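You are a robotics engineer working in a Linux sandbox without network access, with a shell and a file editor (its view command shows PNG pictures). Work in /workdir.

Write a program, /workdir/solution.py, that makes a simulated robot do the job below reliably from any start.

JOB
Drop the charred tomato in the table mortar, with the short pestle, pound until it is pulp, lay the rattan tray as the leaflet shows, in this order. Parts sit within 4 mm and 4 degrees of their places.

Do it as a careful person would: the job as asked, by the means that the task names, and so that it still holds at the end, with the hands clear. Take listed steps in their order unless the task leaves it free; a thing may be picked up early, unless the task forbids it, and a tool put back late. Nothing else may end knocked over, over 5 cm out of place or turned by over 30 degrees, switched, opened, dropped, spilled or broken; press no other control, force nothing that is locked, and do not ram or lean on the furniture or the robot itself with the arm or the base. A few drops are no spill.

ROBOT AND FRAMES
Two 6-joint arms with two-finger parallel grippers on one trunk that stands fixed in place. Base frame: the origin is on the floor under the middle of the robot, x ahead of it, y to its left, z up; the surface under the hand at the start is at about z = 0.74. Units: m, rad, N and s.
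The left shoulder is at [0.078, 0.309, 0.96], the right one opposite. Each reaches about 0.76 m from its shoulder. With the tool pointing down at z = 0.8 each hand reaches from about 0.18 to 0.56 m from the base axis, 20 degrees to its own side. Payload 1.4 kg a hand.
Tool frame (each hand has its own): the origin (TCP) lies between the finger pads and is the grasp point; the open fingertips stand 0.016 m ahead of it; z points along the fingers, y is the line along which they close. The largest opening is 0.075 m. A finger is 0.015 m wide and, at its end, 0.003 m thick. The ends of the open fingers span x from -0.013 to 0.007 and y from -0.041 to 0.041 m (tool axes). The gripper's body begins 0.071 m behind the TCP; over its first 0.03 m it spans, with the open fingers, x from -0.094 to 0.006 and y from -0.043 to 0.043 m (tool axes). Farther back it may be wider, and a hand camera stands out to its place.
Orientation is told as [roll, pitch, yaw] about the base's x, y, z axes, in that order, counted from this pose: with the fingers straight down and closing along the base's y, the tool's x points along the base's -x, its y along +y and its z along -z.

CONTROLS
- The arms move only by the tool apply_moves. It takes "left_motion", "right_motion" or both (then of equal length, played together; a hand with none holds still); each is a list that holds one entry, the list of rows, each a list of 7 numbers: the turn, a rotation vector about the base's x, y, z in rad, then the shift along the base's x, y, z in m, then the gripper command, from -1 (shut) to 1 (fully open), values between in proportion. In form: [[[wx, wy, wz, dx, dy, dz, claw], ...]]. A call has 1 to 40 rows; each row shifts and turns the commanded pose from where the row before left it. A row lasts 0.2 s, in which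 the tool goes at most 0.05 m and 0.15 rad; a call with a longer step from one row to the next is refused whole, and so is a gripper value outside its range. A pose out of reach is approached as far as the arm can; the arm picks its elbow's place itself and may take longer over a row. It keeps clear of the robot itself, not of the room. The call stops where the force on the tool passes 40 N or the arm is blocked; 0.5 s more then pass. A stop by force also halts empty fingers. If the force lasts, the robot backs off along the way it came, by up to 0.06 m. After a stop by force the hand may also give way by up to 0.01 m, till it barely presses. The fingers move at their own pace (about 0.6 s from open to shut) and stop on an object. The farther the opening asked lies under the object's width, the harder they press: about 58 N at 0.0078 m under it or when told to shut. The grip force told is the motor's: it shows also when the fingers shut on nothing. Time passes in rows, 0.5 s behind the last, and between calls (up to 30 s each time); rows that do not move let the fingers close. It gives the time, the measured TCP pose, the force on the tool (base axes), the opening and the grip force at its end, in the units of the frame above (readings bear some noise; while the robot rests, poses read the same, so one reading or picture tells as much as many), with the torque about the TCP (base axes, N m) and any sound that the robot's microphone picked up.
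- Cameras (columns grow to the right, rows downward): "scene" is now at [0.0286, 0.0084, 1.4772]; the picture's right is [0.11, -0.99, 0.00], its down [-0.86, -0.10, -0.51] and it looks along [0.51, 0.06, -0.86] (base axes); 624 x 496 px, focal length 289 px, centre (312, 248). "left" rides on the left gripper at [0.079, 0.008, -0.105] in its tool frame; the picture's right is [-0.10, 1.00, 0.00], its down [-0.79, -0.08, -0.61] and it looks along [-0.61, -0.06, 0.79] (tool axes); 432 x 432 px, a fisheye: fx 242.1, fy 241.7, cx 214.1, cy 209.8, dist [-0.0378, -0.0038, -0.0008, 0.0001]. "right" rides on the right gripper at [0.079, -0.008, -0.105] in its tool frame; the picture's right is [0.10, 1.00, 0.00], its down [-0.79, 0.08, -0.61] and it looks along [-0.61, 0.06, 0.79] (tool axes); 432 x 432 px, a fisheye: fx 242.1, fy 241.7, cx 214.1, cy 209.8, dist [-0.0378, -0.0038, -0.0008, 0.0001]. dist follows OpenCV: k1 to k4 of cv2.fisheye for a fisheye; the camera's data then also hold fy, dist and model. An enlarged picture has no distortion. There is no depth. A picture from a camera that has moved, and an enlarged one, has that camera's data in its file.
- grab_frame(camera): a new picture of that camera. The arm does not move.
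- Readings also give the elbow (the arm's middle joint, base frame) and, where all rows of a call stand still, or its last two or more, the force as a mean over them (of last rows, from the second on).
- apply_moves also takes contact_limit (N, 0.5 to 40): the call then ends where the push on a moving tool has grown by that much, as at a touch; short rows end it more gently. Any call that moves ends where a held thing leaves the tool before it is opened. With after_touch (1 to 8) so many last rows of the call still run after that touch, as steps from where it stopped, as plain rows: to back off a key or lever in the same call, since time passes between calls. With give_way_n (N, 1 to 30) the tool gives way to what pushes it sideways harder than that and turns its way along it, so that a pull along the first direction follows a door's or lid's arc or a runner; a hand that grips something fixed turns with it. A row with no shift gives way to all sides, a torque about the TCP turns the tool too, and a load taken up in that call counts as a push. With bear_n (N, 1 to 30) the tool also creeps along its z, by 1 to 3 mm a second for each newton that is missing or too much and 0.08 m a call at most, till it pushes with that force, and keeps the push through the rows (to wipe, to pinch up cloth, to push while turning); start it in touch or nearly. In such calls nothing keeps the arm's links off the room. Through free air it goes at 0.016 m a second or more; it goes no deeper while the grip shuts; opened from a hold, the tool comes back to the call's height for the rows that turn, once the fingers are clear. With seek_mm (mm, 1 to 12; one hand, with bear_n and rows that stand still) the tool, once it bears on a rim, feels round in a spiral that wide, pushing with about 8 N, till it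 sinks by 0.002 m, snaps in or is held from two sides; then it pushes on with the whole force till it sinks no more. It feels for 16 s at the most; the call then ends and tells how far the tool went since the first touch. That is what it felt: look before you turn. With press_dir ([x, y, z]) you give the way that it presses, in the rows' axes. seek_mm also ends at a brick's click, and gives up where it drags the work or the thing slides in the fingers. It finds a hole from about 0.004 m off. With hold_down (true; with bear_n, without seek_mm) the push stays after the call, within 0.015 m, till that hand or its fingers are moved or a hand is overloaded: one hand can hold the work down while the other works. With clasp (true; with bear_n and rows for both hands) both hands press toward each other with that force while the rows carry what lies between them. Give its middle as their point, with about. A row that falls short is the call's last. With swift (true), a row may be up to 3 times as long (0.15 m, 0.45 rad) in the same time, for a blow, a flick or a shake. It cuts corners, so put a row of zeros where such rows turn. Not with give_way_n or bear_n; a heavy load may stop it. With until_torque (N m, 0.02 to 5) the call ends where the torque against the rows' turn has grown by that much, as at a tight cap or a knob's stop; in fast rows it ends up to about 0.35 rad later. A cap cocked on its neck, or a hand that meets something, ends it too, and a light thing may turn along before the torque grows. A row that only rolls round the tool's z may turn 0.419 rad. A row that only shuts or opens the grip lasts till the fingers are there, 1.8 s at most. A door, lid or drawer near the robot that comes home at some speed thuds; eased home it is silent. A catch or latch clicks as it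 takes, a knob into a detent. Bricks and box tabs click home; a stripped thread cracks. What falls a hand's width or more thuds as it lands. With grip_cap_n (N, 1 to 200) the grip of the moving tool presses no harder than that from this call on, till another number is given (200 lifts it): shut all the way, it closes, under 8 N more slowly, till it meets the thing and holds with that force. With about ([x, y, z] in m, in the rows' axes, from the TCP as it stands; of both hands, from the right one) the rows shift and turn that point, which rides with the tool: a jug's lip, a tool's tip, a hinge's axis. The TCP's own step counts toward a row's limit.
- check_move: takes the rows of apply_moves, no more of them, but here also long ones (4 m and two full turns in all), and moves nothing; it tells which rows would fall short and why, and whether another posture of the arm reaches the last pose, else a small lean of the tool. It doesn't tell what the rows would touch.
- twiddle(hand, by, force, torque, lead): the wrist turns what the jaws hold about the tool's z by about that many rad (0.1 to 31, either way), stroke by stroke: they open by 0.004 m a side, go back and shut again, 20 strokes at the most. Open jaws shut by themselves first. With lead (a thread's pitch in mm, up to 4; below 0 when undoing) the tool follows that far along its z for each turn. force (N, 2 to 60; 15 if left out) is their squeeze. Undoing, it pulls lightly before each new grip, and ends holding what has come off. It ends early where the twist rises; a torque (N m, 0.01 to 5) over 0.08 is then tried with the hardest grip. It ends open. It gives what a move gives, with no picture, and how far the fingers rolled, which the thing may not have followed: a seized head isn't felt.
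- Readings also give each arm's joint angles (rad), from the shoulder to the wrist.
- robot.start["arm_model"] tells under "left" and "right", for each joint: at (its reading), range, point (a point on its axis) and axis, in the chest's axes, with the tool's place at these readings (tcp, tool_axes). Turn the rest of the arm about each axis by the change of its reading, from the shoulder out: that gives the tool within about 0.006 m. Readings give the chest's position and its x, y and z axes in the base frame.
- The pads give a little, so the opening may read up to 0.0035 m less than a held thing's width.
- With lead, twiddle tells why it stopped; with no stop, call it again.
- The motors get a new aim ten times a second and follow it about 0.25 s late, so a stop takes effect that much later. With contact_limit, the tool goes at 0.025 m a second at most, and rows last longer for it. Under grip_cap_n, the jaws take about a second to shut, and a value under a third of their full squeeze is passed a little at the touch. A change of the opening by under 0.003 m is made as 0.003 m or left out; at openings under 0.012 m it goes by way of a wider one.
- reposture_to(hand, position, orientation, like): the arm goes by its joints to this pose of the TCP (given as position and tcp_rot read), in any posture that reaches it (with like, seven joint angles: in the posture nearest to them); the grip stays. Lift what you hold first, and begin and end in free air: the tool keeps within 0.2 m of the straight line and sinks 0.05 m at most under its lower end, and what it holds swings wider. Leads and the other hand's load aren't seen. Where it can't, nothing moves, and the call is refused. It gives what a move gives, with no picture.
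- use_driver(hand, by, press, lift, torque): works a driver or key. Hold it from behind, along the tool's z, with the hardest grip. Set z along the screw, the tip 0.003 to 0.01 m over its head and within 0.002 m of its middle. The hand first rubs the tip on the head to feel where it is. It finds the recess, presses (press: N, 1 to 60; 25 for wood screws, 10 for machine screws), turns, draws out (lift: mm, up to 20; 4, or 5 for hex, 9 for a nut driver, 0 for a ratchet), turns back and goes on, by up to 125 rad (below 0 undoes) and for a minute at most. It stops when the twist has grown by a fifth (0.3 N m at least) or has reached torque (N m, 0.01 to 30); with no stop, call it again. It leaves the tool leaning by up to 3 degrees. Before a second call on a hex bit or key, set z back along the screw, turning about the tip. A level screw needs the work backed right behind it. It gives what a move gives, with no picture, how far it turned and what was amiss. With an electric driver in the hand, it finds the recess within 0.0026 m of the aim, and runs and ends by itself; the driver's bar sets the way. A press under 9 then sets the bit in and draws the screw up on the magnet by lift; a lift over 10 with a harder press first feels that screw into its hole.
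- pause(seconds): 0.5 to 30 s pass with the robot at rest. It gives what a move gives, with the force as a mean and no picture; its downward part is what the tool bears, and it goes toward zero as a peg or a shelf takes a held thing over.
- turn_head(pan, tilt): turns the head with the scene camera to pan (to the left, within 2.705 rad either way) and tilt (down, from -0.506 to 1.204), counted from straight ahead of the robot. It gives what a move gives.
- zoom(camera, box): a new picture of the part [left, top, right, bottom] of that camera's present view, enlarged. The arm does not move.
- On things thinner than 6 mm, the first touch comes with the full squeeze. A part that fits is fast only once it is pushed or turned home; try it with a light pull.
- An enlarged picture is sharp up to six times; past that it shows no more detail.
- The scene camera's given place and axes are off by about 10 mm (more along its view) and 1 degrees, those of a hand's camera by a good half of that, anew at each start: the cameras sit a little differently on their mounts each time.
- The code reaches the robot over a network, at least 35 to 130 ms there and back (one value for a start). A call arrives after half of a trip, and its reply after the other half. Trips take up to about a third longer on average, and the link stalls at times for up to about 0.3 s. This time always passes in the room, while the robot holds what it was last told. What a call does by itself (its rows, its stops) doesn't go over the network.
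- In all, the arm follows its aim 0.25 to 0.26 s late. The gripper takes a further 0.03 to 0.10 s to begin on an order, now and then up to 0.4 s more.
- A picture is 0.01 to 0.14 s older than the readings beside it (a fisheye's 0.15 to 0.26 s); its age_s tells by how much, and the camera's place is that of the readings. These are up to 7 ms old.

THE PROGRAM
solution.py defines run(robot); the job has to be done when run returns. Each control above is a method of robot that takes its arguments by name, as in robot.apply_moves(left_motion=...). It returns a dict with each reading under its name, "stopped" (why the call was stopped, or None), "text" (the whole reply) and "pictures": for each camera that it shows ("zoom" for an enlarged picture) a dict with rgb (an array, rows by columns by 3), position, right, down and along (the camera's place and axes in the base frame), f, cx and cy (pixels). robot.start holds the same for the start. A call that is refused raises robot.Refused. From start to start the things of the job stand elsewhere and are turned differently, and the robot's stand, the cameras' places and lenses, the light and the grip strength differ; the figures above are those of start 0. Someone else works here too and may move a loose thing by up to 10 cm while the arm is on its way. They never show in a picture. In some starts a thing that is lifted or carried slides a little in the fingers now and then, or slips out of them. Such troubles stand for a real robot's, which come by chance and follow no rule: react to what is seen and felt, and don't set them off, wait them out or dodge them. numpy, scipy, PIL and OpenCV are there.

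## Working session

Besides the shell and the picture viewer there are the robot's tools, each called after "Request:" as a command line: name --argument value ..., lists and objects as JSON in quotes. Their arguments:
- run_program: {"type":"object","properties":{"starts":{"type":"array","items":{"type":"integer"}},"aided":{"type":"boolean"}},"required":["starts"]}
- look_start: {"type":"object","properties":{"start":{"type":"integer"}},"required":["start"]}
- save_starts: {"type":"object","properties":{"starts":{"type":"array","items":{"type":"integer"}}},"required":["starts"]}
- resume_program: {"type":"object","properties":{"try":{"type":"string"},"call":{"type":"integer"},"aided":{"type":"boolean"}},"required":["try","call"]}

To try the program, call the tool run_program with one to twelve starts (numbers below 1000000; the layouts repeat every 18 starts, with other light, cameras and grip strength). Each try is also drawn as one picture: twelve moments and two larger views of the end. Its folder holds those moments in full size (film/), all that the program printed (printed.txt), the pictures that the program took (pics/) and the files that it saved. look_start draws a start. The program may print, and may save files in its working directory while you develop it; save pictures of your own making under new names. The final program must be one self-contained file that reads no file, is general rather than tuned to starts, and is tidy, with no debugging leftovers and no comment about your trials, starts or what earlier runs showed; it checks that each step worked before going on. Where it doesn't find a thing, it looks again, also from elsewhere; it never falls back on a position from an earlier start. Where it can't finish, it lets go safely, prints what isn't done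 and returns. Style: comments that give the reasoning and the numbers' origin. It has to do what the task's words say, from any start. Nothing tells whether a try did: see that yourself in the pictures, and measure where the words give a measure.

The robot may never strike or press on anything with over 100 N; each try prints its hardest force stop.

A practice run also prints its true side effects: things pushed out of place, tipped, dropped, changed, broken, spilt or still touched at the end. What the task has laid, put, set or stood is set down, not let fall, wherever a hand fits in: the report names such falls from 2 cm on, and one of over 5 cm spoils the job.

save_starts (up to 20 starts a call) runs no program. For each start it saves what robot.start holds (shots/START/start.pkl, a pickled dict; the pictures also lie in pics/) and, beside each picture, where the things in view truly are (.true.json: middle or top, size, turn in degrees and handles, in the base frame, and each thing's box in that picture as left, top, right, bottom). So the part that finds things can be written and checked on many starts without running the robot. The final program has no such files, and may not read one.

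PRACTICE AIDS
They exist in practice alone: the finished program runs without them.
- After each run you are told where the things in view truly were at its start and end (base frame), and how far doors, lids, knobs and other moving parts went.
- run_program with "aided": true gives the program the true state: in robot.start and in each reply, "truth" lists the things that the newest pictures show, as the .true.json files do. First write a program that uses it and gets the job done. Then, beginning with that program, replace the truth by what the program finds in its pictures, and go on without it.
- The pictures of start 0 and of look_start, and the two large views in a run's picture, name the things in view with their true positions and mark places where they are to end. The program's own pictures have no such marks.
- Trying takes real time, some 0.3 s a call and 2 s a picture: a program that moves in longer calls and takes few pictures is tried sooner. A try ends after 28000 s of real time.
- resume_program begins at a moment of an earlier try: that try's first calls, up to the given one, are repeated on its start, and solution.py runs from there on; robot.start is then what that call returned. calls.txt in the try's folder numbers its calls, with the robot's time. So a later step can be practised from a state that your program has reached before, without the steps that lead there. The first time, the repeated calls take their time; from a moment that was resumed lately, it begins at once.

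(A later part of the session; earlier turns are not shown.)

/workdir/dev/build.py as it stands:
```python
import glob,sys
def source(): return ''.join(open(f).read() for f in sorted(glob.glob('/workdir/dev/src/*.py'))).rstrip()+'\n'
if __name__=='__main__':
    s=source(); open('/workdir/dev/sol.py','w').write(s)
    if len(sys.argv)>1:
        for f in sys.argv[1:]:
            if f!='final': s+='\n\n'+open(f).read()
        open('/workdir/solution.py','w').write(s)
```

```bash
cd /workdir/dev; ls; wc -l src/*; ls /workdir; cat x6.py; cat wrap.py | head -80
```

```text
D.pkl
SC.pkl
a.png
all2.sh
arm.py
arm2.py
arm3.py
b.png
b2.py
ba.py
ba2.py
balls.py
bg.py
build.py
chk.py
col.py
dims.py
e1.py
ed.py
ev.py
final_v10.py
final_v6.py
fing.py
fr.py
h1.py
h2.py
h3.py
hand.pkl
hs.py
kin.py
m0.png
m1.png
m1.py
m10.py
m11.py
m2.png
m2.py
m3.py
m4.py
m5.py
m6.py
m7.py
m8.py
m9.py
mont.py
mp.py
poses.pkl
poses2.pkl
q1.py
q2.py
raw.py
ring.py
ring2.py
rp.py
rs.py
show.py
sl2.py
sl3.py
slides.py
smoke.py
sol.py
src
src_v1
src_v10
src_v2
src_v3
src_v4
src_v5
src_v6
src_v7
src_v8
src_v9
survey.py
t1.py
t10.py
t11.py
t12.py
t13.py
t14.py
t15.py
t16.py
t17.py
t18.py
t19.py
t2.py
t20.py
t21.py
t22.py
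t23.py
t24.py
t25.py
t26.py
t27.py
t2d.py
t3.py
t4.py
t5.py
t6.py
t7.py
t8.py
t9.py
tidy.py
tools.py
vis.py
weave.py
wrap.py
x1.py
x2.py
x3.py
x4.py
x5.py
x5c.py
x6.py
x7.py
zero.py
   25 src/00_head.py
  128 src/10_kin.py
  209 src/20_shapes.py
   88 src/30_view.py
  238 src/40_fit.py
  221 src/50_table.py
  107 src/60_gripper.py
  390 src/70_arm.py
  306 src/80_handling.py
  291 src/90_job.py
 2003 total
dev
pics
runs
shots
solution.py
start0
def experiment(robot):
    for k in ('aubergine', 'basket', 'rice ball', 'lid'): STEPS.pop(k, None)
    orig = G['let_go']
    def lg(arm, *a):
        if arm.load.kind == 'mortar':
            arm.glance(); load, hold = arm.load, arm.hold; arm.load = arm.hold = None; arm.grip(release_opening('mortar'), rows=4); arm.load, arm.hold = load, hold; arm.glance()
        return orig(arm, *a)
    G['let_go'] = lg
    _run(robot)
# ======== development wrapper ========
import pickle, time, copy, traceback, os, glob
cv2.setNumThreads(1)
np.set_printoptions(precision=1, suppress=True, linewidth=200)
LOG = open('log.txt', 'w'); REC = open('rec.pkl', 'wb'); STATE = {'n': 0, 't': 0, 'job': None}
def log(*a): print(f"{STATE['n']:3d} {STATE['t']:.0f}", *a, file=LOG, flush=True)
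def rec(kind, **k): pickle.dump(dict(kind=kind, n=STATE['n'], **k), REC); REC.flush()
def ser(t): return None if t is None else (t.kind, t.p.copy(), t.axes.copy())
def arm_state(a): return dict({k: copy.copy(v) for k, v in a.__dict__.items() if k not in ('robot', 'table', 'reading', 'load', 'hold', 'lifted', 'origin')}, reading={k: v for k, v in a.reading.items() if k not in ('pictures', 'arm_model', 'truth')}, hold=ser(a.hold), load=a.table.things.index(a.load) if a.load in a.table.things else None)
def table_state(T): return dict(things=[ser(t) for t in T.things], mats=T.mats, stock=dict(T.stock), cam=(T.camera.p, T.camera.axes), cast=T.cast)
class Spy:
    def __init__(s, r): s.r = r; s.start = r.start; s.Refused = r.Refused
    def __getattr__(s, name):
        def f(**k):
            o = getattr(s.r, name)(**k); STATE['n'] += 1; STATE['t'] = o.get('time', STATE['t'])
            rec('call', name=name, args=k, reply={a: b for a, b in o.items() if a != 'pictures'})
            extra = [l for l in o['text'].split('\n') if not l.startswith(('time', 'left', 'right', 'chest', 'head')) and l.strip()] if name == 'apply_moves' else []
            if o.get('stopped') or any(w in o['text'] for w in ('sound', 'heard', 'reach', 'thud')): log('  !!', o.get('stopped'), extra)
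            return o
        return f
def around(owner, name):
    def deco(fn):
        orig = owner[name] if isinstance(owner, dict) else getattr(owner, name)
        w = lambda *a, **k: fn(orig, *a, **k)
        owner.__setitem__(name, w) if isinstance(owner, dict) else setattr(owner, name, w)
    return deco
G = globals()
@around(Arm, 'look')
def _(orig, a, *x, **k):
    before = dict(arm=arm_state(a), table=table_state(a.table)); p0, R0 = a.pose(); h0 = ser(a.hold)
    try: return orig(a, *x, **k)
    finally:
        p, R = a.pose(); rec('look', before=before, arm=arm_state(a), table=table_state(a.table), pose=(p, R))
        log('  look', (p - p0) * 1e3, np.degrees(rotvec(R @ R0.T)), *(['held', (a.hold.p - h0[1]) * 1e3, np.degrees(rotvec(a.hold.axes @ h0[2].T)), 'lean %.1f' % np.degrees(a.load.lean)] if h0 and a.hold else []))
@around(G, 'drift')
def _(orig, a, v): r = orig(a, v); log('  drift %.2f' % r); return r
@around(Arm, 'glance')
def _(orig, a):
    import sys
    if sys._getframe(2).f_code.co_name == 'look': return orig(a)
    before = dict(arm=arm_state(a), table=table_state(a.table)); p0, R0 = a.pose(); v = orig(a); p, R = a.pose()
    rec('look', before=before, arm=arm_state(a), table=table_state(a.table), pose=(p, R), glance=True); log('  glance', (p - p0) * 1e3, np.degrees(rotvec(R @ R0.T))); return v
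@around(Arm, 'calibrate')
def _(orig, a):
    m = a.mount[0]; orig(a); e = a.errors; log('calibrated', a.hand, len(a.sightings), 'mount', (a.mount[0] - m) * 1e3, np.degrees(e[:6]), e[12:15] * 1e3, np.degrees(e[15:18]))
@around(Arm, 'settle')
def _(orig, a, p, axes, tol, up, point=np.zeros(3), **k):
    off = lambda: (a.pose()[0] + a.pose()[1] @ point - p - axes @ point) * 1e3
    o = off(); n = STATE['n']; r = orig(a, p, axes, tol, up, point, **k); log('  settle', STATE['n'] - n, o, off(), 'ang %.1f' % np.degrees(norm(rotvec(a.pose()[1] @ axes.T)))); return r
@around(Arm, 'take_up')
def _(orig, a, t): orig(a, t); log('  gripped w %.1f f %.1f' % (a.read('grip_width') * 1e3, a.read('grip_force')))
@around(G, 'sight')
def _(orig, a, t, *x, **k):
    p = t and t.p; r = orig(a, t, *x, **k)
    if t and t.kind != 'tray': log('  sight', t.kind, (t.p - p) * 1e3)
    return r
@around(G, 'pick')
def _(orig, a, t, pose, *x): log('PICK', a.hand, t.kind, t.p * 1e3, 'tilt %.0f' % np.degrees(np.arccos(-pose[1][2, 2]))); return orig(a, t, pose, *x)
@around(G, 'put')
def _(orig, a, place, *x): STATE['place'] = place; log(' PUT', place.p * 1e3); return orig(a, place, *x)
@around(G, 'let_go')
def _(orig, a, *x, **k): log('  release off', (a.load.p - STATE.get('place', a.load).p) * 1e3, 'lean %.1f' % np.degrees(a.load.lean), 'F', a.read('ft_force')); return orig(a, *x, **k)
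@around(Table, 'read_tray')
def _(orig, T, v): orig(T, v); rec('weave', rgb=v.rgb.astype(np.uint8), pose=(v.p, v.axes), focal=v.focal, centre=v.centre, tray=ser(T.tray)); log('tray', T.tray.p * 1e3, round(np.degrees(rotvec(T.tray.axes)[2]), 1), 'missing', T.missing())
@around(Table, 'review')
def _(orig, T, *x):
    before = table_state(T); old = {t: t.p for t in T.things}; n = STATE['n']; V = orig(T, *x)
    rec('review', first=n + 1, before=before, table=table_state(T), arms=[arm_state(a) for a in STATE['job'].arms], job={k: v for k, v in STATE['job'].__dict__.items() if isinstance(v, (bool, int, float, np.floating, np.bool_, set))})
    log('review', *[f'{t.kind} {(t.p - old[t]) * 1e3}' for t in T.things if t in old and norm(t.p - old[t]) > 1e-3], *[f'LOST {t.kind}' for t in old if t not in T.things], *[f'NEW {t.kind} {t.p * 1e3} {np.degrees(t.lean):.0f}' for t in T.things if t not in old]); return V
@around(Job, '__init__')
def _(orig, j, r): orig(j, r); STATE['job'] = j
@around(Setback, '__init__')
def _(orig, s, m): orig(s, m); log('SETBACK', m)
@around(Arm, 'play')
def _(orig, a, rows, **k):
    orig(a, rows, **k)
    if k.get('swift'): log('  blow', (a.load.p - a.table.all('mortar')[0].p) * 1e3, a.read('ft_force'))
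@around(Job, 'carry')
def _(orig, j, things, place):
    orig(j, things, place); kind = things[0].kind
```

```bash
cd /workdir/dev; cat src/80_handling*
```

```text
# ---------------------------------------------------------------------------------------------
# Picking and placing
# ---------------------------------------------------------------------------------------------

class Grasp:
    """How a part is held.  Given in mm, N and degrees."""

    def __init__(self, height, ahead, width, force, tilt, entry, wall=0, flare=0):
        self.height = height * MM       # of the gripped point over the part's foot
        self.pad = np.array([ahead / 3 - 3, 0, ahead]) * MM     # that point in the tool frame
        self.width = width * MM         # of the part there
        self.force = force
        self.tilt = np.radians(tilt)    # of the tool, where reach leaves a choice
        self.entry = entry * MM         # depth of the ring or vessel that the part goes into
        self.wall = wall * MM           # radius of the wall by which a wide vessel is held
        self.flare = np.radians(flare)  # of that wall
        self.opening = self.width + (24 if flare else 18) * MM


DENTING = 7     # N, from which soft food keeps a dent; the jaws overshoot a light squeeze a little
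# Sizes follow from the profiles.  Round parts are held by the very fingertips, which reach deepest
# in a vessel.
GRASPS = {
    "tomato": Grasp(17, 5, 48, 5, 15, entry=66),
    "pestle": Grasp(108, 0, 23, 200, 10, entry=40),
    "mortar": Grasp(68, 0, 10, 200, 22, entry=8, wall=47.1, flare=16.7),
    "aubergine": Grasp(19, 9, 38, 15, 20, entry=6),
    "basket": Grasp(59, -1, 5, 25, 22, entry=6, wall=36.1),
    "rice ball": Grasp(27, 12, 54, 4, 15, entry=55),
    "lid": Grasp(47.5, 6, 19, 30, 20, entry=28),
}
TILTS = np.radians(np.arange(0, 64, 3))
SWINGS = np.radians(np.arange(-96, 97, 6))
HOVER = 0.014   # over the thing or its place, for the look before the last stretch


def way_out(axes):
    """The steepest way up along the pads, which lean with a flared wall."""
    return UP - axes[..., 1] * axes[..., 2:, 1]


def stance_cost(arm, p, axes, opening, obstacles, rise):
    """What speaks against each tool pose and the way out of it; inf where it won't do."""
    axes = axes[..., None, :, :]
    p = p[..., None, :] + np.linspace(0, rise, 3 if rise else 1)[:, None] * way_out(axes)
    slack = joint_room(arm.solve(p, axes)).min(-1)
    cost, usable = np.full(slack.shape, np.inf), slack > 0.04
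    if usable.any():
        centres, radii, wanted = gripper_spheres(opening)
        swept = carried_along(centres, p[usable], axes[usable])
        room = ((gaps(swept, obstacles) - radii) / wanted).min(1)
        tightest = np.array([room[:, wanted < 6 * MM].min(1), room[:, wanted > 6 * MM].min(1)])
        cramp = (np.maximum(0, 2 - tightest) ** 2).sum(0)
        cost[usable] = np.where(tightest.min(0) > 0.3, cramp, np.inf)
    return cost + np.maximum(0, 1 - slack / 0.25) ** 2


def bearing(arm, point):
    return np.arctan2(*(point - shoulder(arm.hand))[1::-1])


def grasp_poses(arm, kind, foot):
    """Tool poses that hold a part standing at foot: by tilt, by side of the wall, by swing."""
    grasp = GRASPS[kind]
    tilt, side, swing = np.meshgrid(TILTS, (1, -1) if grasp.wall else (0,), SWINGS, indexing="ij")
    azimuth = bearing(arm, foot) + swing
    axes = tool_axes(azimuth, tilt, -side * grasp.flare)
    spot = foot + grasp.height * UP + (side * grasp.wall)[..., None] * heading(azimuth + np.pi / 2)
    # Leaning far, the tapered finger spans a long and lopsided chord of a basket's wall, and
    # wedges it round.  So it then grips higher and farther out, by 6 and 3 mm at 48 degrees.
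    if kind == "basket":
        spot += np.maximum(0, tilt - 0.5)[..., None] * (0.018 * UP + 0.009 * heading(azimuth))
    return spot - apply(axes, grasp.pad), axes


def pick_rise(kind):
    """From the grip up to where the fingertips are clear of the part."""
    grasp = GRASPS[kind]
    return SHAPES[kind].height - grasp.height + 0.016 - grasp.pad[2] + HOVER


def release_opening(kind):
    """In a basket there is room only to ease the jaws off a rice ball."""
    return GRASPS[kind].opening - {"rice ball": 15, "tomato": 12}.get(kind, 6) * MM


def place_costs(arm, kind, p, axes, obstacles):
    """Costs of letting go in these poses, and how far over its seat the part must stay.

    Only a round part is ever let go above its seat, and only where the fingers fit no deeper.
    """
    rise, opening = GRASPS[kind].entry + HOVER, release_opening(kind)
    gap = np.zeros(p.shape[:-1])
    if kind not in ROUND:
        return stance_cost(arm, p, axes, opening, obstacles, rise) + 0.2 * SWINGS ** 2, gap
    highest = 0.006 if kind == "aubergine" else 0.034
    way_in = stance_cost(arm, p + highest * UP, axes, opening, obstacles, rise - highest)
    best, going = np.full(gap.shape, np.inf), np.isfinite(way_in)
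    for height in np.arange(0, highest + MM, 2 * MM)[::-1]:
        cost = np.full(gap.shape, np.inf)
        cost[going] = stance_cost(arm, p[going] + height * UP, axes[going], opening, obstacles, 0)
        cost += way_in + height / (3 * MM)
        gap[cost < best] = height
        best, going = np.minimum(best, cost), np.isfinite(cost)
    return best + 0.2 * SWINGS ** 2, gap


def plan(arm, things, place):
    """The cheapest way to bring one of the things to place: (cost, thing, grasp pose).

    A part has to stand upright at both ends, so the tool has the same tilt at both.
    """
    kind, best = things[0].kind, (np.inf, None, None)
    grasp = GRASPS[kind]
    around = [t for t in arm.table.things if t not in things or norm(t.p - place) > t.size]
    placing = place_costs(arm, kind, *grasp_poses(arm, kind, place), around)[0].min(2)[..., None]
    if grasp.wall:  # such a grip tips the part by a few degrees, so the next tilts should do too
        placing[1:-1] += np.isinf(placing[:-2] + placing[2:])
    for thing in things if np.isfinite(placing).any() else ():
        p, axes = grasp_poses(arm, kind, thing.p)
        lean = upright(thing.axes[:, 2]).T
        p, axes = thing.p + apply(lean, p - thing.p), lean @ axes
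        cost = stance_cost(arm, p, axes, grasp.opening, arm.table.things, pick_rise(kind))
        cost += placing + 0.2 * SWINGS ** 2 + 2 * (TILTS[:, None, None] - grasp.tilt) ** 2
        sight_line = carried_along(np.outer([0.3, 0.5, 0.7], CAMERA), p, axes)
        cost += gaps(sight_line, [t for t in arm.table.things if t is not thing]).min(-1) < 5 * MM
        for tried_p, tried_axes in arm.tried:
            novelty = np.hypot(norm(p - tried_p) / 0.03, norm(norm(axes - tried_axes)) / 0.4)
            cost += 2 * np.exp(-novelty ** 2)
        k = np.unravel_index(cost.argmin(), cost.shape)
        if cost[k] < best[0]:
            best = cost[k], thing, (p[k], axes[k])
    return best


def upright(axis):
    """The least turn that sets this axis vertical."""
    return rot(unit(np.cross(axis, UP)) * np.arccos(np.clip(axis[2], -1, 1)))


def sight(arm, thing, fresh=False):
    """Looks for the thing where it is believed to be, corrects that belief, and gives the view."""
    table, near = arm.table, np.arange(-0.012, 0.0121, 0.002)
    others = [t for t in table.things if t is not thing]
    for _ in range(2):
        view = arm.look(fresh)
        if (thing is None or mostly_hidden(view, thing, others)
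                or (thing is table.tray and table.weave.marks(view, table.things, 3 * MM))):
            return view
        found = [thing.copy()]
        fit([view], {found[0]: doubt(3 * MM, 0.5 * MM, 0.02)}, others, (4, 2))
        found += candidates(view, thing.kind, thing.p + lattice(near, near, [0]), others,
                            doubt(0.01, 0.5 * MM, 0.02), thing.axes, count=1)
        # Chance fits reach a likeness of 0.6, but hardly just where the thing is expected.
        scores = [likeness(view, t, others) - 0.3 * (norm(t.middle - thing.middle) > 4 * MM)
                  for t in found]
        if max(scores) > 0.35:
            if thing is not table.tray:
                thing.p = thing.p + (found[np.argmax(scores)].middle - thing.middle) * [1, 1, 0]
            return view
        arm.grip(arm.opening)
    table.trusted = False
    raise Setback(f"the {thing.kind} is not where it was")


def drift(arm, view):
    """By how many pixels the load's mottles have shifted in the hand camera since it was lifted."""
    pixels = view.project(arm.load.middle) + 25 * heading(np.arange(12) * np.pi / 6)[:, :2]
    before, now = (np.uint8(128 + 2000 * (v.tones - blur(v.tones, 3))[..., 0].clip(-0.06, 0.06))
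                   for v in (arm.lifted, view))
    found = cv2.calcOpticalFlowPyrLK(before, now, np.float32(pixels), None, maxLevel=0)[0]
    return np.median(norm(found - pixels))


def pick(arm, thing, pose):
    """Takes the thing in this pose of the tool, and checks the grip by its width and by sight."""
    grasp, offset, axes = GRASPS[thing.kind], pose[0] - thing.p, pose[1]
    above = offset + pick_rise(thing.kind) * way_out(axes)
    arm.tried.append(pose)
    arm.opening = grasp.opening
    arm.travel(thing.p + above + SAG / 2 * UP, axes)
    sight(arm, thing)
    arm.settle(thing.p + above, axes, 3 * MM, SAG)
    arm.glide(thing.p + offset, axes)
    arm.look()
    arm.settle(thing.p + offset, axes, MM, 1.3 * MM)
    arm.origin = Place(None, arm.table.footing(thing.kind, thing.p)), axes
    arm.free_trail = arm.trail()
    arm.take_up(thing)
    arm.grip(0, rows=8, grip_cap_n=grasp.force)
    if abs(arm.read("grip_width") - grasp.width + MM) > 3 * MM + 0.2 * grasp.width:
        let_go(arm)
        raise Setback(f"the fingers missed the {thing.kind}")
    p, axes = arm.pose()
    arm.glide(p + pick_rise(thing.kind) * UP, axes)
    arm.lifted = arm.look(fresh=True)
    arm.tried.clear()


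def holding_pose(arm, foot, axes):
    """The tool pose nearest to these axes at which the load stands upright at foot."""
    axes = upright(axes @ arm.hold.axes[:, 2]) @ axes
    return foot - axes @ arm.hold.p, axes


def placing_stance(arm, place):
    """The best tool axes for setting the load down as it now lies in the hand, and the gap left."""
    axes = swung(holding_pose(arm, place, arm.pose()[1])[1], bearing(arm, place) + SWINGS)
    p = place - apply(axes, arm.hold.p)
    cost, gap = place_costs(arm, arm.load.kind, p, axes, arm.obstacles())
    if not np.isfinite(cost.min()):
        raise Setback(f"the {arm.load.kind} cannot be set down as it is held")
    return axes[cost.argmin()], gap[cost.argmin()]


def line_up(arm, foot, axes, across, up):
    """Backlash shifts the tool unread as it moves, so it looks again till no move is needed."""
    for _ in range(3):
        arm.glance()
        if arm.settle(*holding_pose(arm, foot, axes), across, up, arm.hold.p) == 0:
            break


def put(arm, place, axes=None):
    """Sets the load down.  It is lined up just over the rim, so that the last stretch is short."""
    thing, entry, gap = arm.load, GRASPS[arm.load.kind].entry, 0
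    exact = 4 * MM if thing.kind == "tomato" or place.vessel is None else MM
    cramped = thing.kind == "rice ball" and place.vessel is not None
    if axes is None:
        axes, gap = placing_stance(arm, place.p)
    arm.travel(*holding_pose(arm, place.p + (entry + HOVER + SAG) * UP, axes))
    view = sight(arm, place.vessel)
    # The fingers fit no deeper into a basket than to leave a rice ball 2 to 3 cm to fall.  If it
    # falls askew it skips aside, by about 1 mm for each degree, and a degree is about a pixel.
    if cramped and arm.regrips and drift(arm, view) > 0.8:
        arm.regrips -= 1
        raise Setback("the rice ball has slid in the fingers")
    # If it catches on a rim, the pictures were a little off: it is looked at anew, and then tried
    # round the place.  On a low ring it stands safely, so there it is left to the scene camera.
    shifts = [np.zeros(3)] * 2 + list(1.5 * MM * heading(np.radians([0, 180, 90, 270])))
    for attempt, shift in enumerate(shifts):
        gate = shift + (entry + 7 * MM) * UP
        arm.glide(*holding_pose(arm, place.p + gate, axes))
        sight(arm, place.vessel, fresh=attempt > 0)
        arm.settle(*holding_pose(arm, place.p + gate, axes), exact, 4 * MM, arm.hold.p)
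        if thing.kind == "mortar":
            line_up(arm, place.p + gate, axes, exact, 4 * MM)
        allowed = gate[2] if attempt and thing.kind in RINGS else 3 * MM + exact
        if thing.kind == "pestle":  # halfway down its cup it has only slid in the fingers
            allowed = entry / 2
        if arm.lower(place.p + shift + (gap and gap + 4 * MM) * UP) < allowed:
            break
        arm.relax()
    else:
        raise Setback(f"the {thing.kind} does not go into its place")
    if gap:
        line_up(arm, place.p + gap * UP, axes, 0.8 * exact, 1.5 * exact)
    else:
        arm.relax()
    let_go(arm, cramped)
    thing.p, thing.axes = np.r_[thing.p[:2], place.p[2]], np.eye(3)


def pound(arm, mortar):
    """Strikes, harder by and by, till the pestle goes down to the floor where the tomato was."""
    floor = Place(mortar, SEATS["tomato"][1] * UP)
    axes = placing_stance(arm, floor.p + 0.03 * UP)[0]
    arm.travel(*holding_pose(arm, mortar.p + (mortar.shape.height + HOVER + SAG) * UP, axes))
    left = SHAPES["tomato"].height
    for blow in range(30):
        if blow % 3 == 0:
            sight(arm, mortar)
        stroke = min(0.035 + 0.01 * (blow // 6), 0.065)
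        raised = holding_pose(arm, floor.p + (max(left - 0.014, 0) + stroke) * UP, axes)
        arm.follow(paced(arm.hand, arm.solve(*leg(arm.pose(), raised)), 0.03))
        arm.settle(*raised, 3 * MM, 4 * MM, arm.hold.p)
        try:
            arm.nudge(-stroke * UP, swift=True)
            left = (arm.load.p - floor.p)[2]
        except Setback:
            arm.grip(0)     # a stop on force is no mishap here, so long as the pestle is still held
        if left < 6 * MM:
            break
    arm.glide(*holding_pose(arm, mortar.p + (mortar.shape.height + HOVER) * UP, axes))
    return left < 6 * MM


def let_go(arm, cramped=False):
    """Opens the fingers and draws them up and clear of the part."""
    kind = arm.load.kind
    arm.load = arm.hold = None
    eased = arm.read("grip_width") + 4 * MM
    arm.grip(eased if cramped else max(release_opening(kind), eased + 2 * MM), rows=4)
    # Opened in a basket the fingers would wedge there and lift it, so they close again a little.
    # If they then still find the ball, they had no room to open, and try a little higher.
    for _ in range(4 if cramped else 0):
        arm.grip(0.045, rows=5)
        if arm.read("grip_width") < 0.048:
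            break
        arm.nudge(4 * MM * UP)
        arm.grip(release_opening(kind), rows=4)
    p, axes = arm.pose()
    above = p + max(pick_rise(kind), GRASPS[kind].entry) * way_out(axes)
    arm.glide(arm.within_reach(above, axes), axes)
```

```bash
cd /workdir/dev; python build.py final; md5sum ../solution.py; cat src/70_arm*
```

```text
c73535ca0832d11c4e664efc26770223  ../solution.py
# ---------------------------------------------------------------------------------------------
# An arm: where its tool truly is, and how to get it somewhere
# ---------------------------------------------------------------------------------------------

# What lies between the readings and the true pose: the joints' zeros (6), their give per N m
# (6), shift and tilt of the shoulder (6), shift and turn of the tool (6).  Usual value and spread.
USUAL_ERRORS = np.r_[np.zeros(6), 0, 0.0007, 0.001, 0.003, 0, 0, np.zeros(12)]
ERROR_SPREAD = np.r_[[0.04] * 6, [0.001] * 6, [0.015] * 3, [0.012] * 3, [0.002] * 3, [0.007] * 3]
PLAY = doubt(0.8 * MM, 0.8 * MM, 0.003, 0.003)  # backlash, which no fixed model explains
NO_LEFTOVER = np.zeros(3), np.eye(3)
# How a part may lie in the fingers: its spread across them, that of its lean, and, if it can slide
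# far, the share of a wrong outline that the picture may bear out.  The mortar is 3 mm out of round
# and the pestle is seen nearly end-on, so for these two the fingers tell more than the outline.
HOLDS = {"mortar": (0.7 * MM, 0.1, 0.75), "pestle": (1.5 * MM, 0.02, 0.95),
         "basket": (1.5 * MM, 0.1, 0.8), "lid": (1.5 * MM, 0.1, 0),
         **dict.fromkeys(ROUND, (1.5 * MM, 0.002, 0))}
SAG = 0.012     # at long reach, friction may leave the tool this much lower than elsewhere


class Arm:
    def __init__(self, robot, table, hand):
        self.robot, self.table, self.hand = robot, table, hand
        self.reading = robot.start
        self.aim = p, axes = self.read_pose()
        self.opening = FULL_OPENING
        picture = robot.start["pictures"][hand]
        self.cast = colour_cast(picture["rgb"])
        view = View(picture, self.cast)
        self.mount = (view.p - p) @ axes, axes.T @ view.axes
        self.forget()
        self.load = self.hold = None    # the thing held, and its pose in the tool frame
        self.origin = None              # the place it was taken from, and the tool's axes there
        self.free_trail = np.zeros(6)   # of the joints, when they last bore no weight to speak of
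        self.lifted = None              # the hand picture from when the load had just been lifted
        self.regrips = 5                # how often a load that has slid may yet be taken anew
        self.tried = []                 # poses in which a pick went wrong

    # --- where the tool is ---

    def forget(self):
        self.errors, self.sightings, self.calibrated = USUAL_ERRORS, [], False
        self.leftover = NO_LEFTOVER     # of the last sighting, beyond the model

    def read(self, name):
        return np.array(self.reading[f"{self.hand}_{name}"])

    def read_pose(self):
        roll, pitch, yaw = self.read("tcp_rot")
        return self.read("position"), turn("z", yaw) @ turn("y", pitch) @ turn("x", roll) @ DOWN

    def joints(self):
        return inverse(self.hand, *self.read_pose())

    def trail(self):
        return inverse(self.hand, *self.aim) - self.joints()

    def modelled_pose(self, q, errors):
        zeros, give, stand, tool = errors.reshape(4, 6)
        p, axes = forward(self.hand, q + zeros + give * gravity_torque(self.hand, q))[:2]
        p = p + apply(axes, tool[:3]) - shoulder(self.hand)
        return (shoulder(self.hand) + stand[:3] + apply(rot(stand[3:]), p),
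                rot(stand[3:]) @ axes @ rot(tool[3:]))

    def pose(self):
        """The tool's true position and axes."""
        p, axes = self.modelled_pose(self.joints(), self.errors)
        return p + self.leftover[0], self.leftover[1] @ axes

    def solve(self, p, axes):
        """The joint readings at which the tool truly has this pose."""
        zeros, give, stand, tool = self.errors.reshape(4, 6)
        axes = rot(-stand[3:]) @ self.leftover[1].T @ axes @ rot(-tool[3:])
        p = apply(rot(-stand[3:]), p - self.leftover[0] - stand[:3] - shoulder(self.hand))
        q = inverse(self.hand, p + shoulder(self.hand) - apply(axes, tool[:3]), axes) - zeros
        return q - give * gravity_torque(self.hand, q)

    def obstacles(self):
        return [t for t in self.table.things if t is not self.load]

    def take_up(self, thing):
        p, axes = self.pose()
        self.load, self.hold = thing, Thing(thing.kind, (thing.p - p) @ axes, axes.T @ thing.axes)

    def holds_load(self):
        return (self.load is not None
                and self.read("grip_width") > 0.3 * GRASPS[self.load.kind].width)

    def follow_load(self):
        if self.load is not None:
            p, axes = self.pose()
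            self.load.p, self.load.axes = p + axes @ self.hold.p, axes @ self.hold.axes

    # --- looking ---

    def picture(self):
        """A hand picture, posed in the tool frame."""
        view = View(self.robot.grab_frame(camera=self.hand)["pictures"][self.hand], self.cast)
        view.p, view.axes = self.mount
        return view

    def locate(self, view, q):
        """Finds the tool's true pose in its picture, taken at these joint readings."""
        def tool_pose():
            seen = view.axes @ self.mount[1].T
            return view.p - seen @ self.mount[0], seen

        p, axes = self.modelled_pose(q, self.errors)
        p, axes = p + self.leftover[0], self.leftover[1] @ axes
        view.p, view.axes = p + axes @ self.mount[0], axes @ self.mount[1]
        if not self.calibrated:
            marks = self.table.weave.marks(view, self.table.things, 0.05)
            if marks is None:
                return
            fit([view], {}, (), (20, 6, 3), (p, doubt(0.05, 0.05, 0.25, 0.25)), marks)
        marks = self.table.weave.marks(view, self.table.things, 6 * MM)
        nearby = {t.copy(): KNOWN for t in self.obstacles()
                  if t.kind != "tomato" and norm(t.middle - view.p) < 0.35 + t.size}
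        hiding = [t for t in self.table.things if t is self.load or t.kind == "tomato"]
        spread = fit([view], nearby, hiding, (10, 5, 3, 2), (tool_pose()[0], 1.5 * PLAY), marks)
        p, axes = tool_pose()
        # The mortar's weight bends the arm in a way that the model leaves out.
        if self.load is None or self.load.kind != "mortar":
            weight = np.linalg.inv(np.linalg.cholesky(spread + np.diag(PLAY ** 2)))
            self.sightings.append((q, p, axes, weight))
            self.refit()
        modelled = self.modelled_pose(q, self.errors)
        self.leftover = p - modelled[0], axes @ modelled[1].T
        self.follow_load()

    def refit(self):
        q, seen_p, seen_axes, weights = map(np.array, zip(*self.sightings))

        def misfit(errors):
            p, axes = self.modelled_pose(q, errors)
            twist = np.cross(axes, seen_axes, axis=1).sum(2) / 2
            off = apply(weights, np.hstack([seen_p - p, twist])).ravel()
            return np.r_[off / (1 + (off / 3) ** 2) ** 0.25, (errors - USUAL_ERRORS) / ERROR_SPREAD]

        self.errors = least_squares(misfit, self.errors, x_scale=ERROR_SPREAD, ftol=1e-4).x

    def glance(self):
        """Takes a hand picture, and from it the pose of the tool."""
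        view = self.picture()
        mask_gripper(view, self.read("grip_width"))
        self.locate(view, self.joints())
        return view

    def look(self, fresh=False):
        """The same, and how the load lies in the fingers."""
        view = self.glance()
        if self.load is not None:
            self.check_hold(view, fresh)
        return view

    def check_hold(self, view, fresh):
        """Fits the load from several guesses.  The bolder a guess, the better it has to fit.

        A fresh grip always shifts the load a little, and may tip it.  Later it seldom slides, so
        the old pose is preferred, except for soft food, which is held very lightly.
        """
        mask_rings(view, self.table.tray)
        load, others, (p, axes) = self.load, self.obstacles(), self.pose()
        spread, lean, chance = HOLDS[load.kind]
        tips, far_tips = ([0, 0.1, -0.1], np.linspace(-0.2, 0.2, 5)) if lean > 0.05 else ([0], [0])
        hinges = np.array([axes[:, 1], unit(np.cross(axes[:, 1], UP))])
        fits = []

        def guess(favour, reaches, across=spread, sunk=0.0, tip=(0, 0)):
            tipped = rot(tip @ hinges)
            foot = p + tipped @ (load.p - p) - sunk * way_out(axes)
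            held = Thing(load.kind, foot, tipped @ load.axes)
            held.held_at = p
            fit([view], {held: doubt(across, max(across, 3 * MM), lean, lean)}, others, reaches)
            fits.append((support(view, held, others), favour, held))

        guess(0.2 if GRASPS[load.kind].force > DENTING and not fresh else -0.04, ())
        guess(0.04, (4, 3, 2))
        guess(0, (16, 10, 6, 3, 2))
        for tip in lattice(tips, tips)[1:] if fresh else ():
            guess(0, (10, 6, 3, 2), tip=tip)
        if load.kind not in ("mortar", "pestle"):
            guess(-0.12, (16, 10, 6, 3, 2), across=0.01)
        # So long as no outline fits better than a wrong one may, the load may have slid, as far as
        # to the fingertips.
        depths = np.arange(0, pick_rise(load.kind) - HOVER, 0.006)
        for sunk, *tip in lattice(depths, far_tips, tips):
            if max(share for share, _, _ in fits) < chance:
                guess(-0.04, (10, 6, 3, 2), 2.7 * spread, sunk, tip)
        best = max(fits, key=lambda option: option[0] and option[0] + option[1])[2]
        load.p, load.axes = best.p, best.axes
        self.take_up(load)

    def calibrate(self):
        """Looks at the weave from four sides, so high that the readings' errors do no harm."""
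        tray, shots = self.table.tray.p, []
        toward = np.arctan2(*(tray - shoulder(self.hand))[1::-1])
        stances = (0.05, 0, 0.25), (0.09, 0.9, 0.3), (0.12, 0, 0.55), (0.09, -0.7, 0.3)
        for back, swing, tilt in stances:
            axes = tool_axes(toward + swing, tilt)
            self.travel(self.within_reach(tray + 0.22 * UP - back * heading(toward), axes), axes)
            shots.append((self.picture(), self.joints()))
        self.mount = find_mount([view for view, _ in shots], self.read("grip_width"))
        for view, q in shots:
            view.p, view.axes = self.mount
            mask_gripper(view, self.read("grip_width"))
            self.locate(view, q)
        if len(self.sightings) < 3:
            raise Setback(f"the {self.hand} hand's camera does not find the tray's weave")
        self.calibrated = True

    # --- moving ---

    def play(self, rows, **options):
        """Runs rows of (turn, shift) at the present opening.  Rows that are too long are split."""
        claw, limit = float(2 * self.opening / FULL_OPENING - 1), 3 if options.get("swift") else 1
        parts = [int(max(norm(row[:3]) / 0.148, norm(row[3:]) / 0.049) / limit) + 1 for row in rows]
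        rows = [[*map(float, row / n), claw] for row, n in zip(rows, parts) for _ in range(n)]
        for first in range(0, len(rows), 40):
            motion = rows[first:first + 40]
            self.reading = self.robot.apply_moves(**{f"{self.hand}_motion": [motion]}, **options)
            for row in motion:
                self.aim = self.aim[0] + row[3:6], rot(row[:3]) @ self.aim[1]
            self.follow_load()
            # After a stop or a shortfall the robot counts on from where the tool has got to.
            if self.reading["stopped"] or "out of reach" in self.reading["text"]:
                self.aim = self.read_pose()
                self.table.trusted &= not self.reading["stopped"]
                raise Setback(self.reading["stopped"] or f"the {self.hand} arm fell short")
        if self.load is not None and not self.holds_load():
            raise Setback(f"the {self.load.kind} is not between the fingers")

    def follow(self, path, rest=1, **options):
        """Aims the joints along a path."""
        rows, (p, axes) = [], self.aim
        for next_p, next_axes in zip(*forward(self.hand, path)[:2]):
            rows.append(np.r_[rotvec(next_axes @ axes.T), next_p - p])
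            p, axes = next_p, next_axes
        self.play(rows + [np.zeros(6)] * rest, **options)

    def nudge(self, shift, twist=np.zeros(3), **options):
        self.play([np.r_[twist, shift], np.zeros(6)], **options)

    def grip(self, opening, rows=3, **options):
        self.opening = opening
        self.play([np.zeros(6)] * rows, **options)

    def within_reach(self, p, axes):
        """The positions, each drawn toward the shoulder as far as the joints need."""
        inward = unit((shoulder(self.hand) - p) * [1, 1, 0])
        options = p + np.multiply.outer(np.arange(0, 0.2, 0.002), inward)
        q = self.solve(options, axes)
        reached = (q[..., 2] > JOINT_MIN[2]) & (q[..., 3] < JOINT_MAX[3])
        return p + 0.002 * reached.argmax(0)[..., None] * inward

    def route(self, start, goal):
        """A joint path up, across and down that leaves good room, and the room all along it."""
        centres, radii, _ = gripper_spheres(max(self.opening, self.read("grip_width")))
        wanted = 3 * SAG
        if self.load is not None:
            skin = self.hold.p + self.hold.shape.skin(200) @ self.hold.axes.T
            centres, radii = np.vstack([centres, skin]), np.r_[radii, np.zeros(len(skin))]
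            wanted += SAG * (self.load.kind == "mortar")
        best, least = None, np.inf
        for bow, height in lattice((0, 0.08, -0.08, 0.16, -0.16),
                                   np.arange(min(start[0][2], goal[0][2], 1.05), 1.06, 0.015)):
            cost = 10 * height + 5 * abs(bow)
            if cost > least:
                continue
            raised = [(np.r_[p[:2], max(p[2], height)], axes) for p, axes in (start, goal)]
            legs = leg(start, raised[0]), leg(*raised, bow), leg(raised[1], goal)
            p, axes = (np.concatenate(part) for part in zip(*legs))
            # Behind the tray stands the leaflet, so no detour leads out that way.
            if p[:, 0].max() > max(start[0][0], goal[0][0], self.table.tray.p[0]) + 0.01:
                continue
            p = self.within_reach(p, axes)
            path = self.solve(p, axes)
            room = (gaps(carried_along(centres, p, axes), self.obstacles()) - radii).min(1)
            cost += np.maximum(0, 1 - room[1:] / wanted) ** 2 @ norm(np.diff(p, axis=0)) / 0.005
            if cost < least and all(r.min() > min(0, r[0]) - give for r, give in
                                    ((joint_room(path), 0.02), (room, MM))):
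                best, least = (path, room), cost
        if best is None:
            raise Setback(f"the {self.hand} arm has no clear way")
        return best

    def travel(self, p, axes):
        """Goes to a pose in free air; slowly where room is scarce, since it cuts corners."""
        if self.load is None or self.load.kind != "mortar":
            self.leftover = NO_LEFTOVER
        path, room = self.route(self.pose(), (p, axes))
        self.follow(paced(self.hand, path, np.clip(0.7 * room[1:], 0.012, 0.04)), rest=2)

    def glide(self, p, axes, pace=0.015):
        """A straight move, aimed beyond the goal by as much as the joints now trail their aim."""
        self.follow(paced(self.hand, self.solve(*leg(self.pose(), (p, axes))), pace) + self.trail())

    def settle(self, p, axes, across, up, point=np.zeros(3)):
        """Nudges the aim till a point of the tool frame is where this pose would have it.

        Every nudge scatters by 0.7 mm sideways and up to 3 mm in height.  So a small error is
        only partly made good, lest the arm hunt, and the tolerances widen by and by.  Friction
        swallows up to 10 mm of the nudges; more means a touch.  Tells how many nudges it took.
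        """
        lag = self.aim[0] - self.read("position")
        for count in range(12):
            if norm(self.aim[0] - self.read("position") - lag) > 16 * MM:
                raise Setback(f"something holds the {self.hand} hand up")
            now_p, now_axes = self.pose()
            off, twist = p + axes @ point - now_p - now_axes @ point, rotvec(axes @ now_axes.T)
            if max(norm(off[:2]) / across, abs(off[2]) / up, norm(twist) / 0.025) < 1 + count / 10:
                break
            off -= off.clip(-3 * MM, 3 * MM) * [0.15, 0.15, 0.4]
            self.nudge(off - np.cross(0.7 * twist, now_axes @ point), 0.7 * twist)
        return count

    def lower(self, goal):
        """Lowers the load's foot to goal, keeping it in line.  Tells how far above that it stops.

        The arm pushes with about 0.5 N for each millimetre that it lags, so it gives up at 6 N.
        A load that clearly lags has touched.  It is then steered no more, lest it drag the tray
        along, and within 3 mm of the goal it has landed.  A basket is not pressed down at all:
        the leaning wrist would give, and skid it outward.
        """
        lags, touched = [], False
        short = (3.8 if self.load.kind == "basket" else 0.8) * MM
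        while (off := goal - self.load.p)[2] < -short and sum(lags) < 12 * MM:
            step, before = min(6 * MM, 2.3 * MM - short - off[2]), self.load.p[2]
            self.nudge(np.r_[(0 if touched else 0.7) * off[:2], -step])
            lags.append(step - (before - self.load.p[2]))
            touched = lags[-1] > step / 2
            if len(lags) == 1 and self.load.kind != "mortar":
                self.free_trail = self.trail()
            if touched and (self.load.p - goal)[2] < 3 * MM:
                break
        return (self.load.p - goal)[2]

    def relax(self):
        """Eases the arm's strain to a slight push down, or it would spring when it lets go."""
        p, axes = forward(self.hand, self.joints() + self.free_trail)[:2]
        row = np.r_[rotvec(axes @ self.aim[1].T), p - 2 * MM * UP - self.aim[0]]
        if norm(row[3:]) > 5 * MM:
            self.play([row / 3] * 3 + [np.zeros(6)])

    def rest_pose(self):
        """Beside the shoulder, where it hides nothing of the table; a load stays upright."""
        azimuth = 0.4 * SIDE[self.hand]
        axes = tool_axes(azimuth, 0.25) if self.load is None else swung(self.pose()[1], azimuth)
        return np.array([0.25, 0.46 * SIDE[self.hand], 1.03 if self.load is None else 0.98]), axes

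    def park(self):
        if norm(self.pose()[0] - self.rest_pose()[0]) > 0.04:
            self.travel(*self.rest_pose())


def azimuth_of(axes):
    return np.arctan2(-axes[0, 1], axes[1, 1])


def swung(axes, azimuth):
    """The tool's axes turned about the vertical to this azimuth."""
    return turn("z", azimuth - azimuth_of(axes)) @ axes


def leg(start, goal, bow=0.0):
    """Poses about a centimetre apart from start to goal, on a line that bulges sideways by bow.

    The turn about the vertical goes by the front, as the wrist must, even if that is longer.
    """
    shift, swing = goal[0] - start[0], azimuth_of(goal[1]) - azimuth_of(start[1])
    rest = rotvec(turn("z", -swing) @ goal[1] @ start[1].T)
    count = 2 + int(max(norm(shift) / 0.012, np.hypot(swing, norm(rest)) / 0.06))
    shares = np.linspace(0, 1, count)
    bulge = np.outer(np.sin(np.pi * shares), bow * unit(np.cross(UP, shift)))
    return (start[0] + np.outer(shares, shift) + bulge,
            np.array([turn("z", s * swing) @ rot(s * rest) @ start[1] for s in shares]))


def paced(hand, path, pace):
    """A joint path cut into rows, eased at both ends, in which the tool goes at most pace.

    A nearly straight elbow lags far behind the other joints unless it is moved slowly.
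    """
    steps, bend = abs(np.diff(path, axis=0)), np.maximum(path[1:, 2] - STRAIGHT_ELBOW, 0.2)
    rows = np.max([norm(np.diff(forward(hand, path)[0], axis=0)) / pace, steps.max(1) / 0.12,
                   steps[:, 2] / (0.15 * bend)], axis=0)
    clock = np.r_[0, np.cumsum(rows + 1e-9)]
    ticks = np.cumsum(np.r_[0.4, np.ones(int(clock[-1] + 0.2)), 0.4])
    return np.column_stack([np.interp(ticks / ticks[-1], clock / clock[-1], q) for q in path.T])
```

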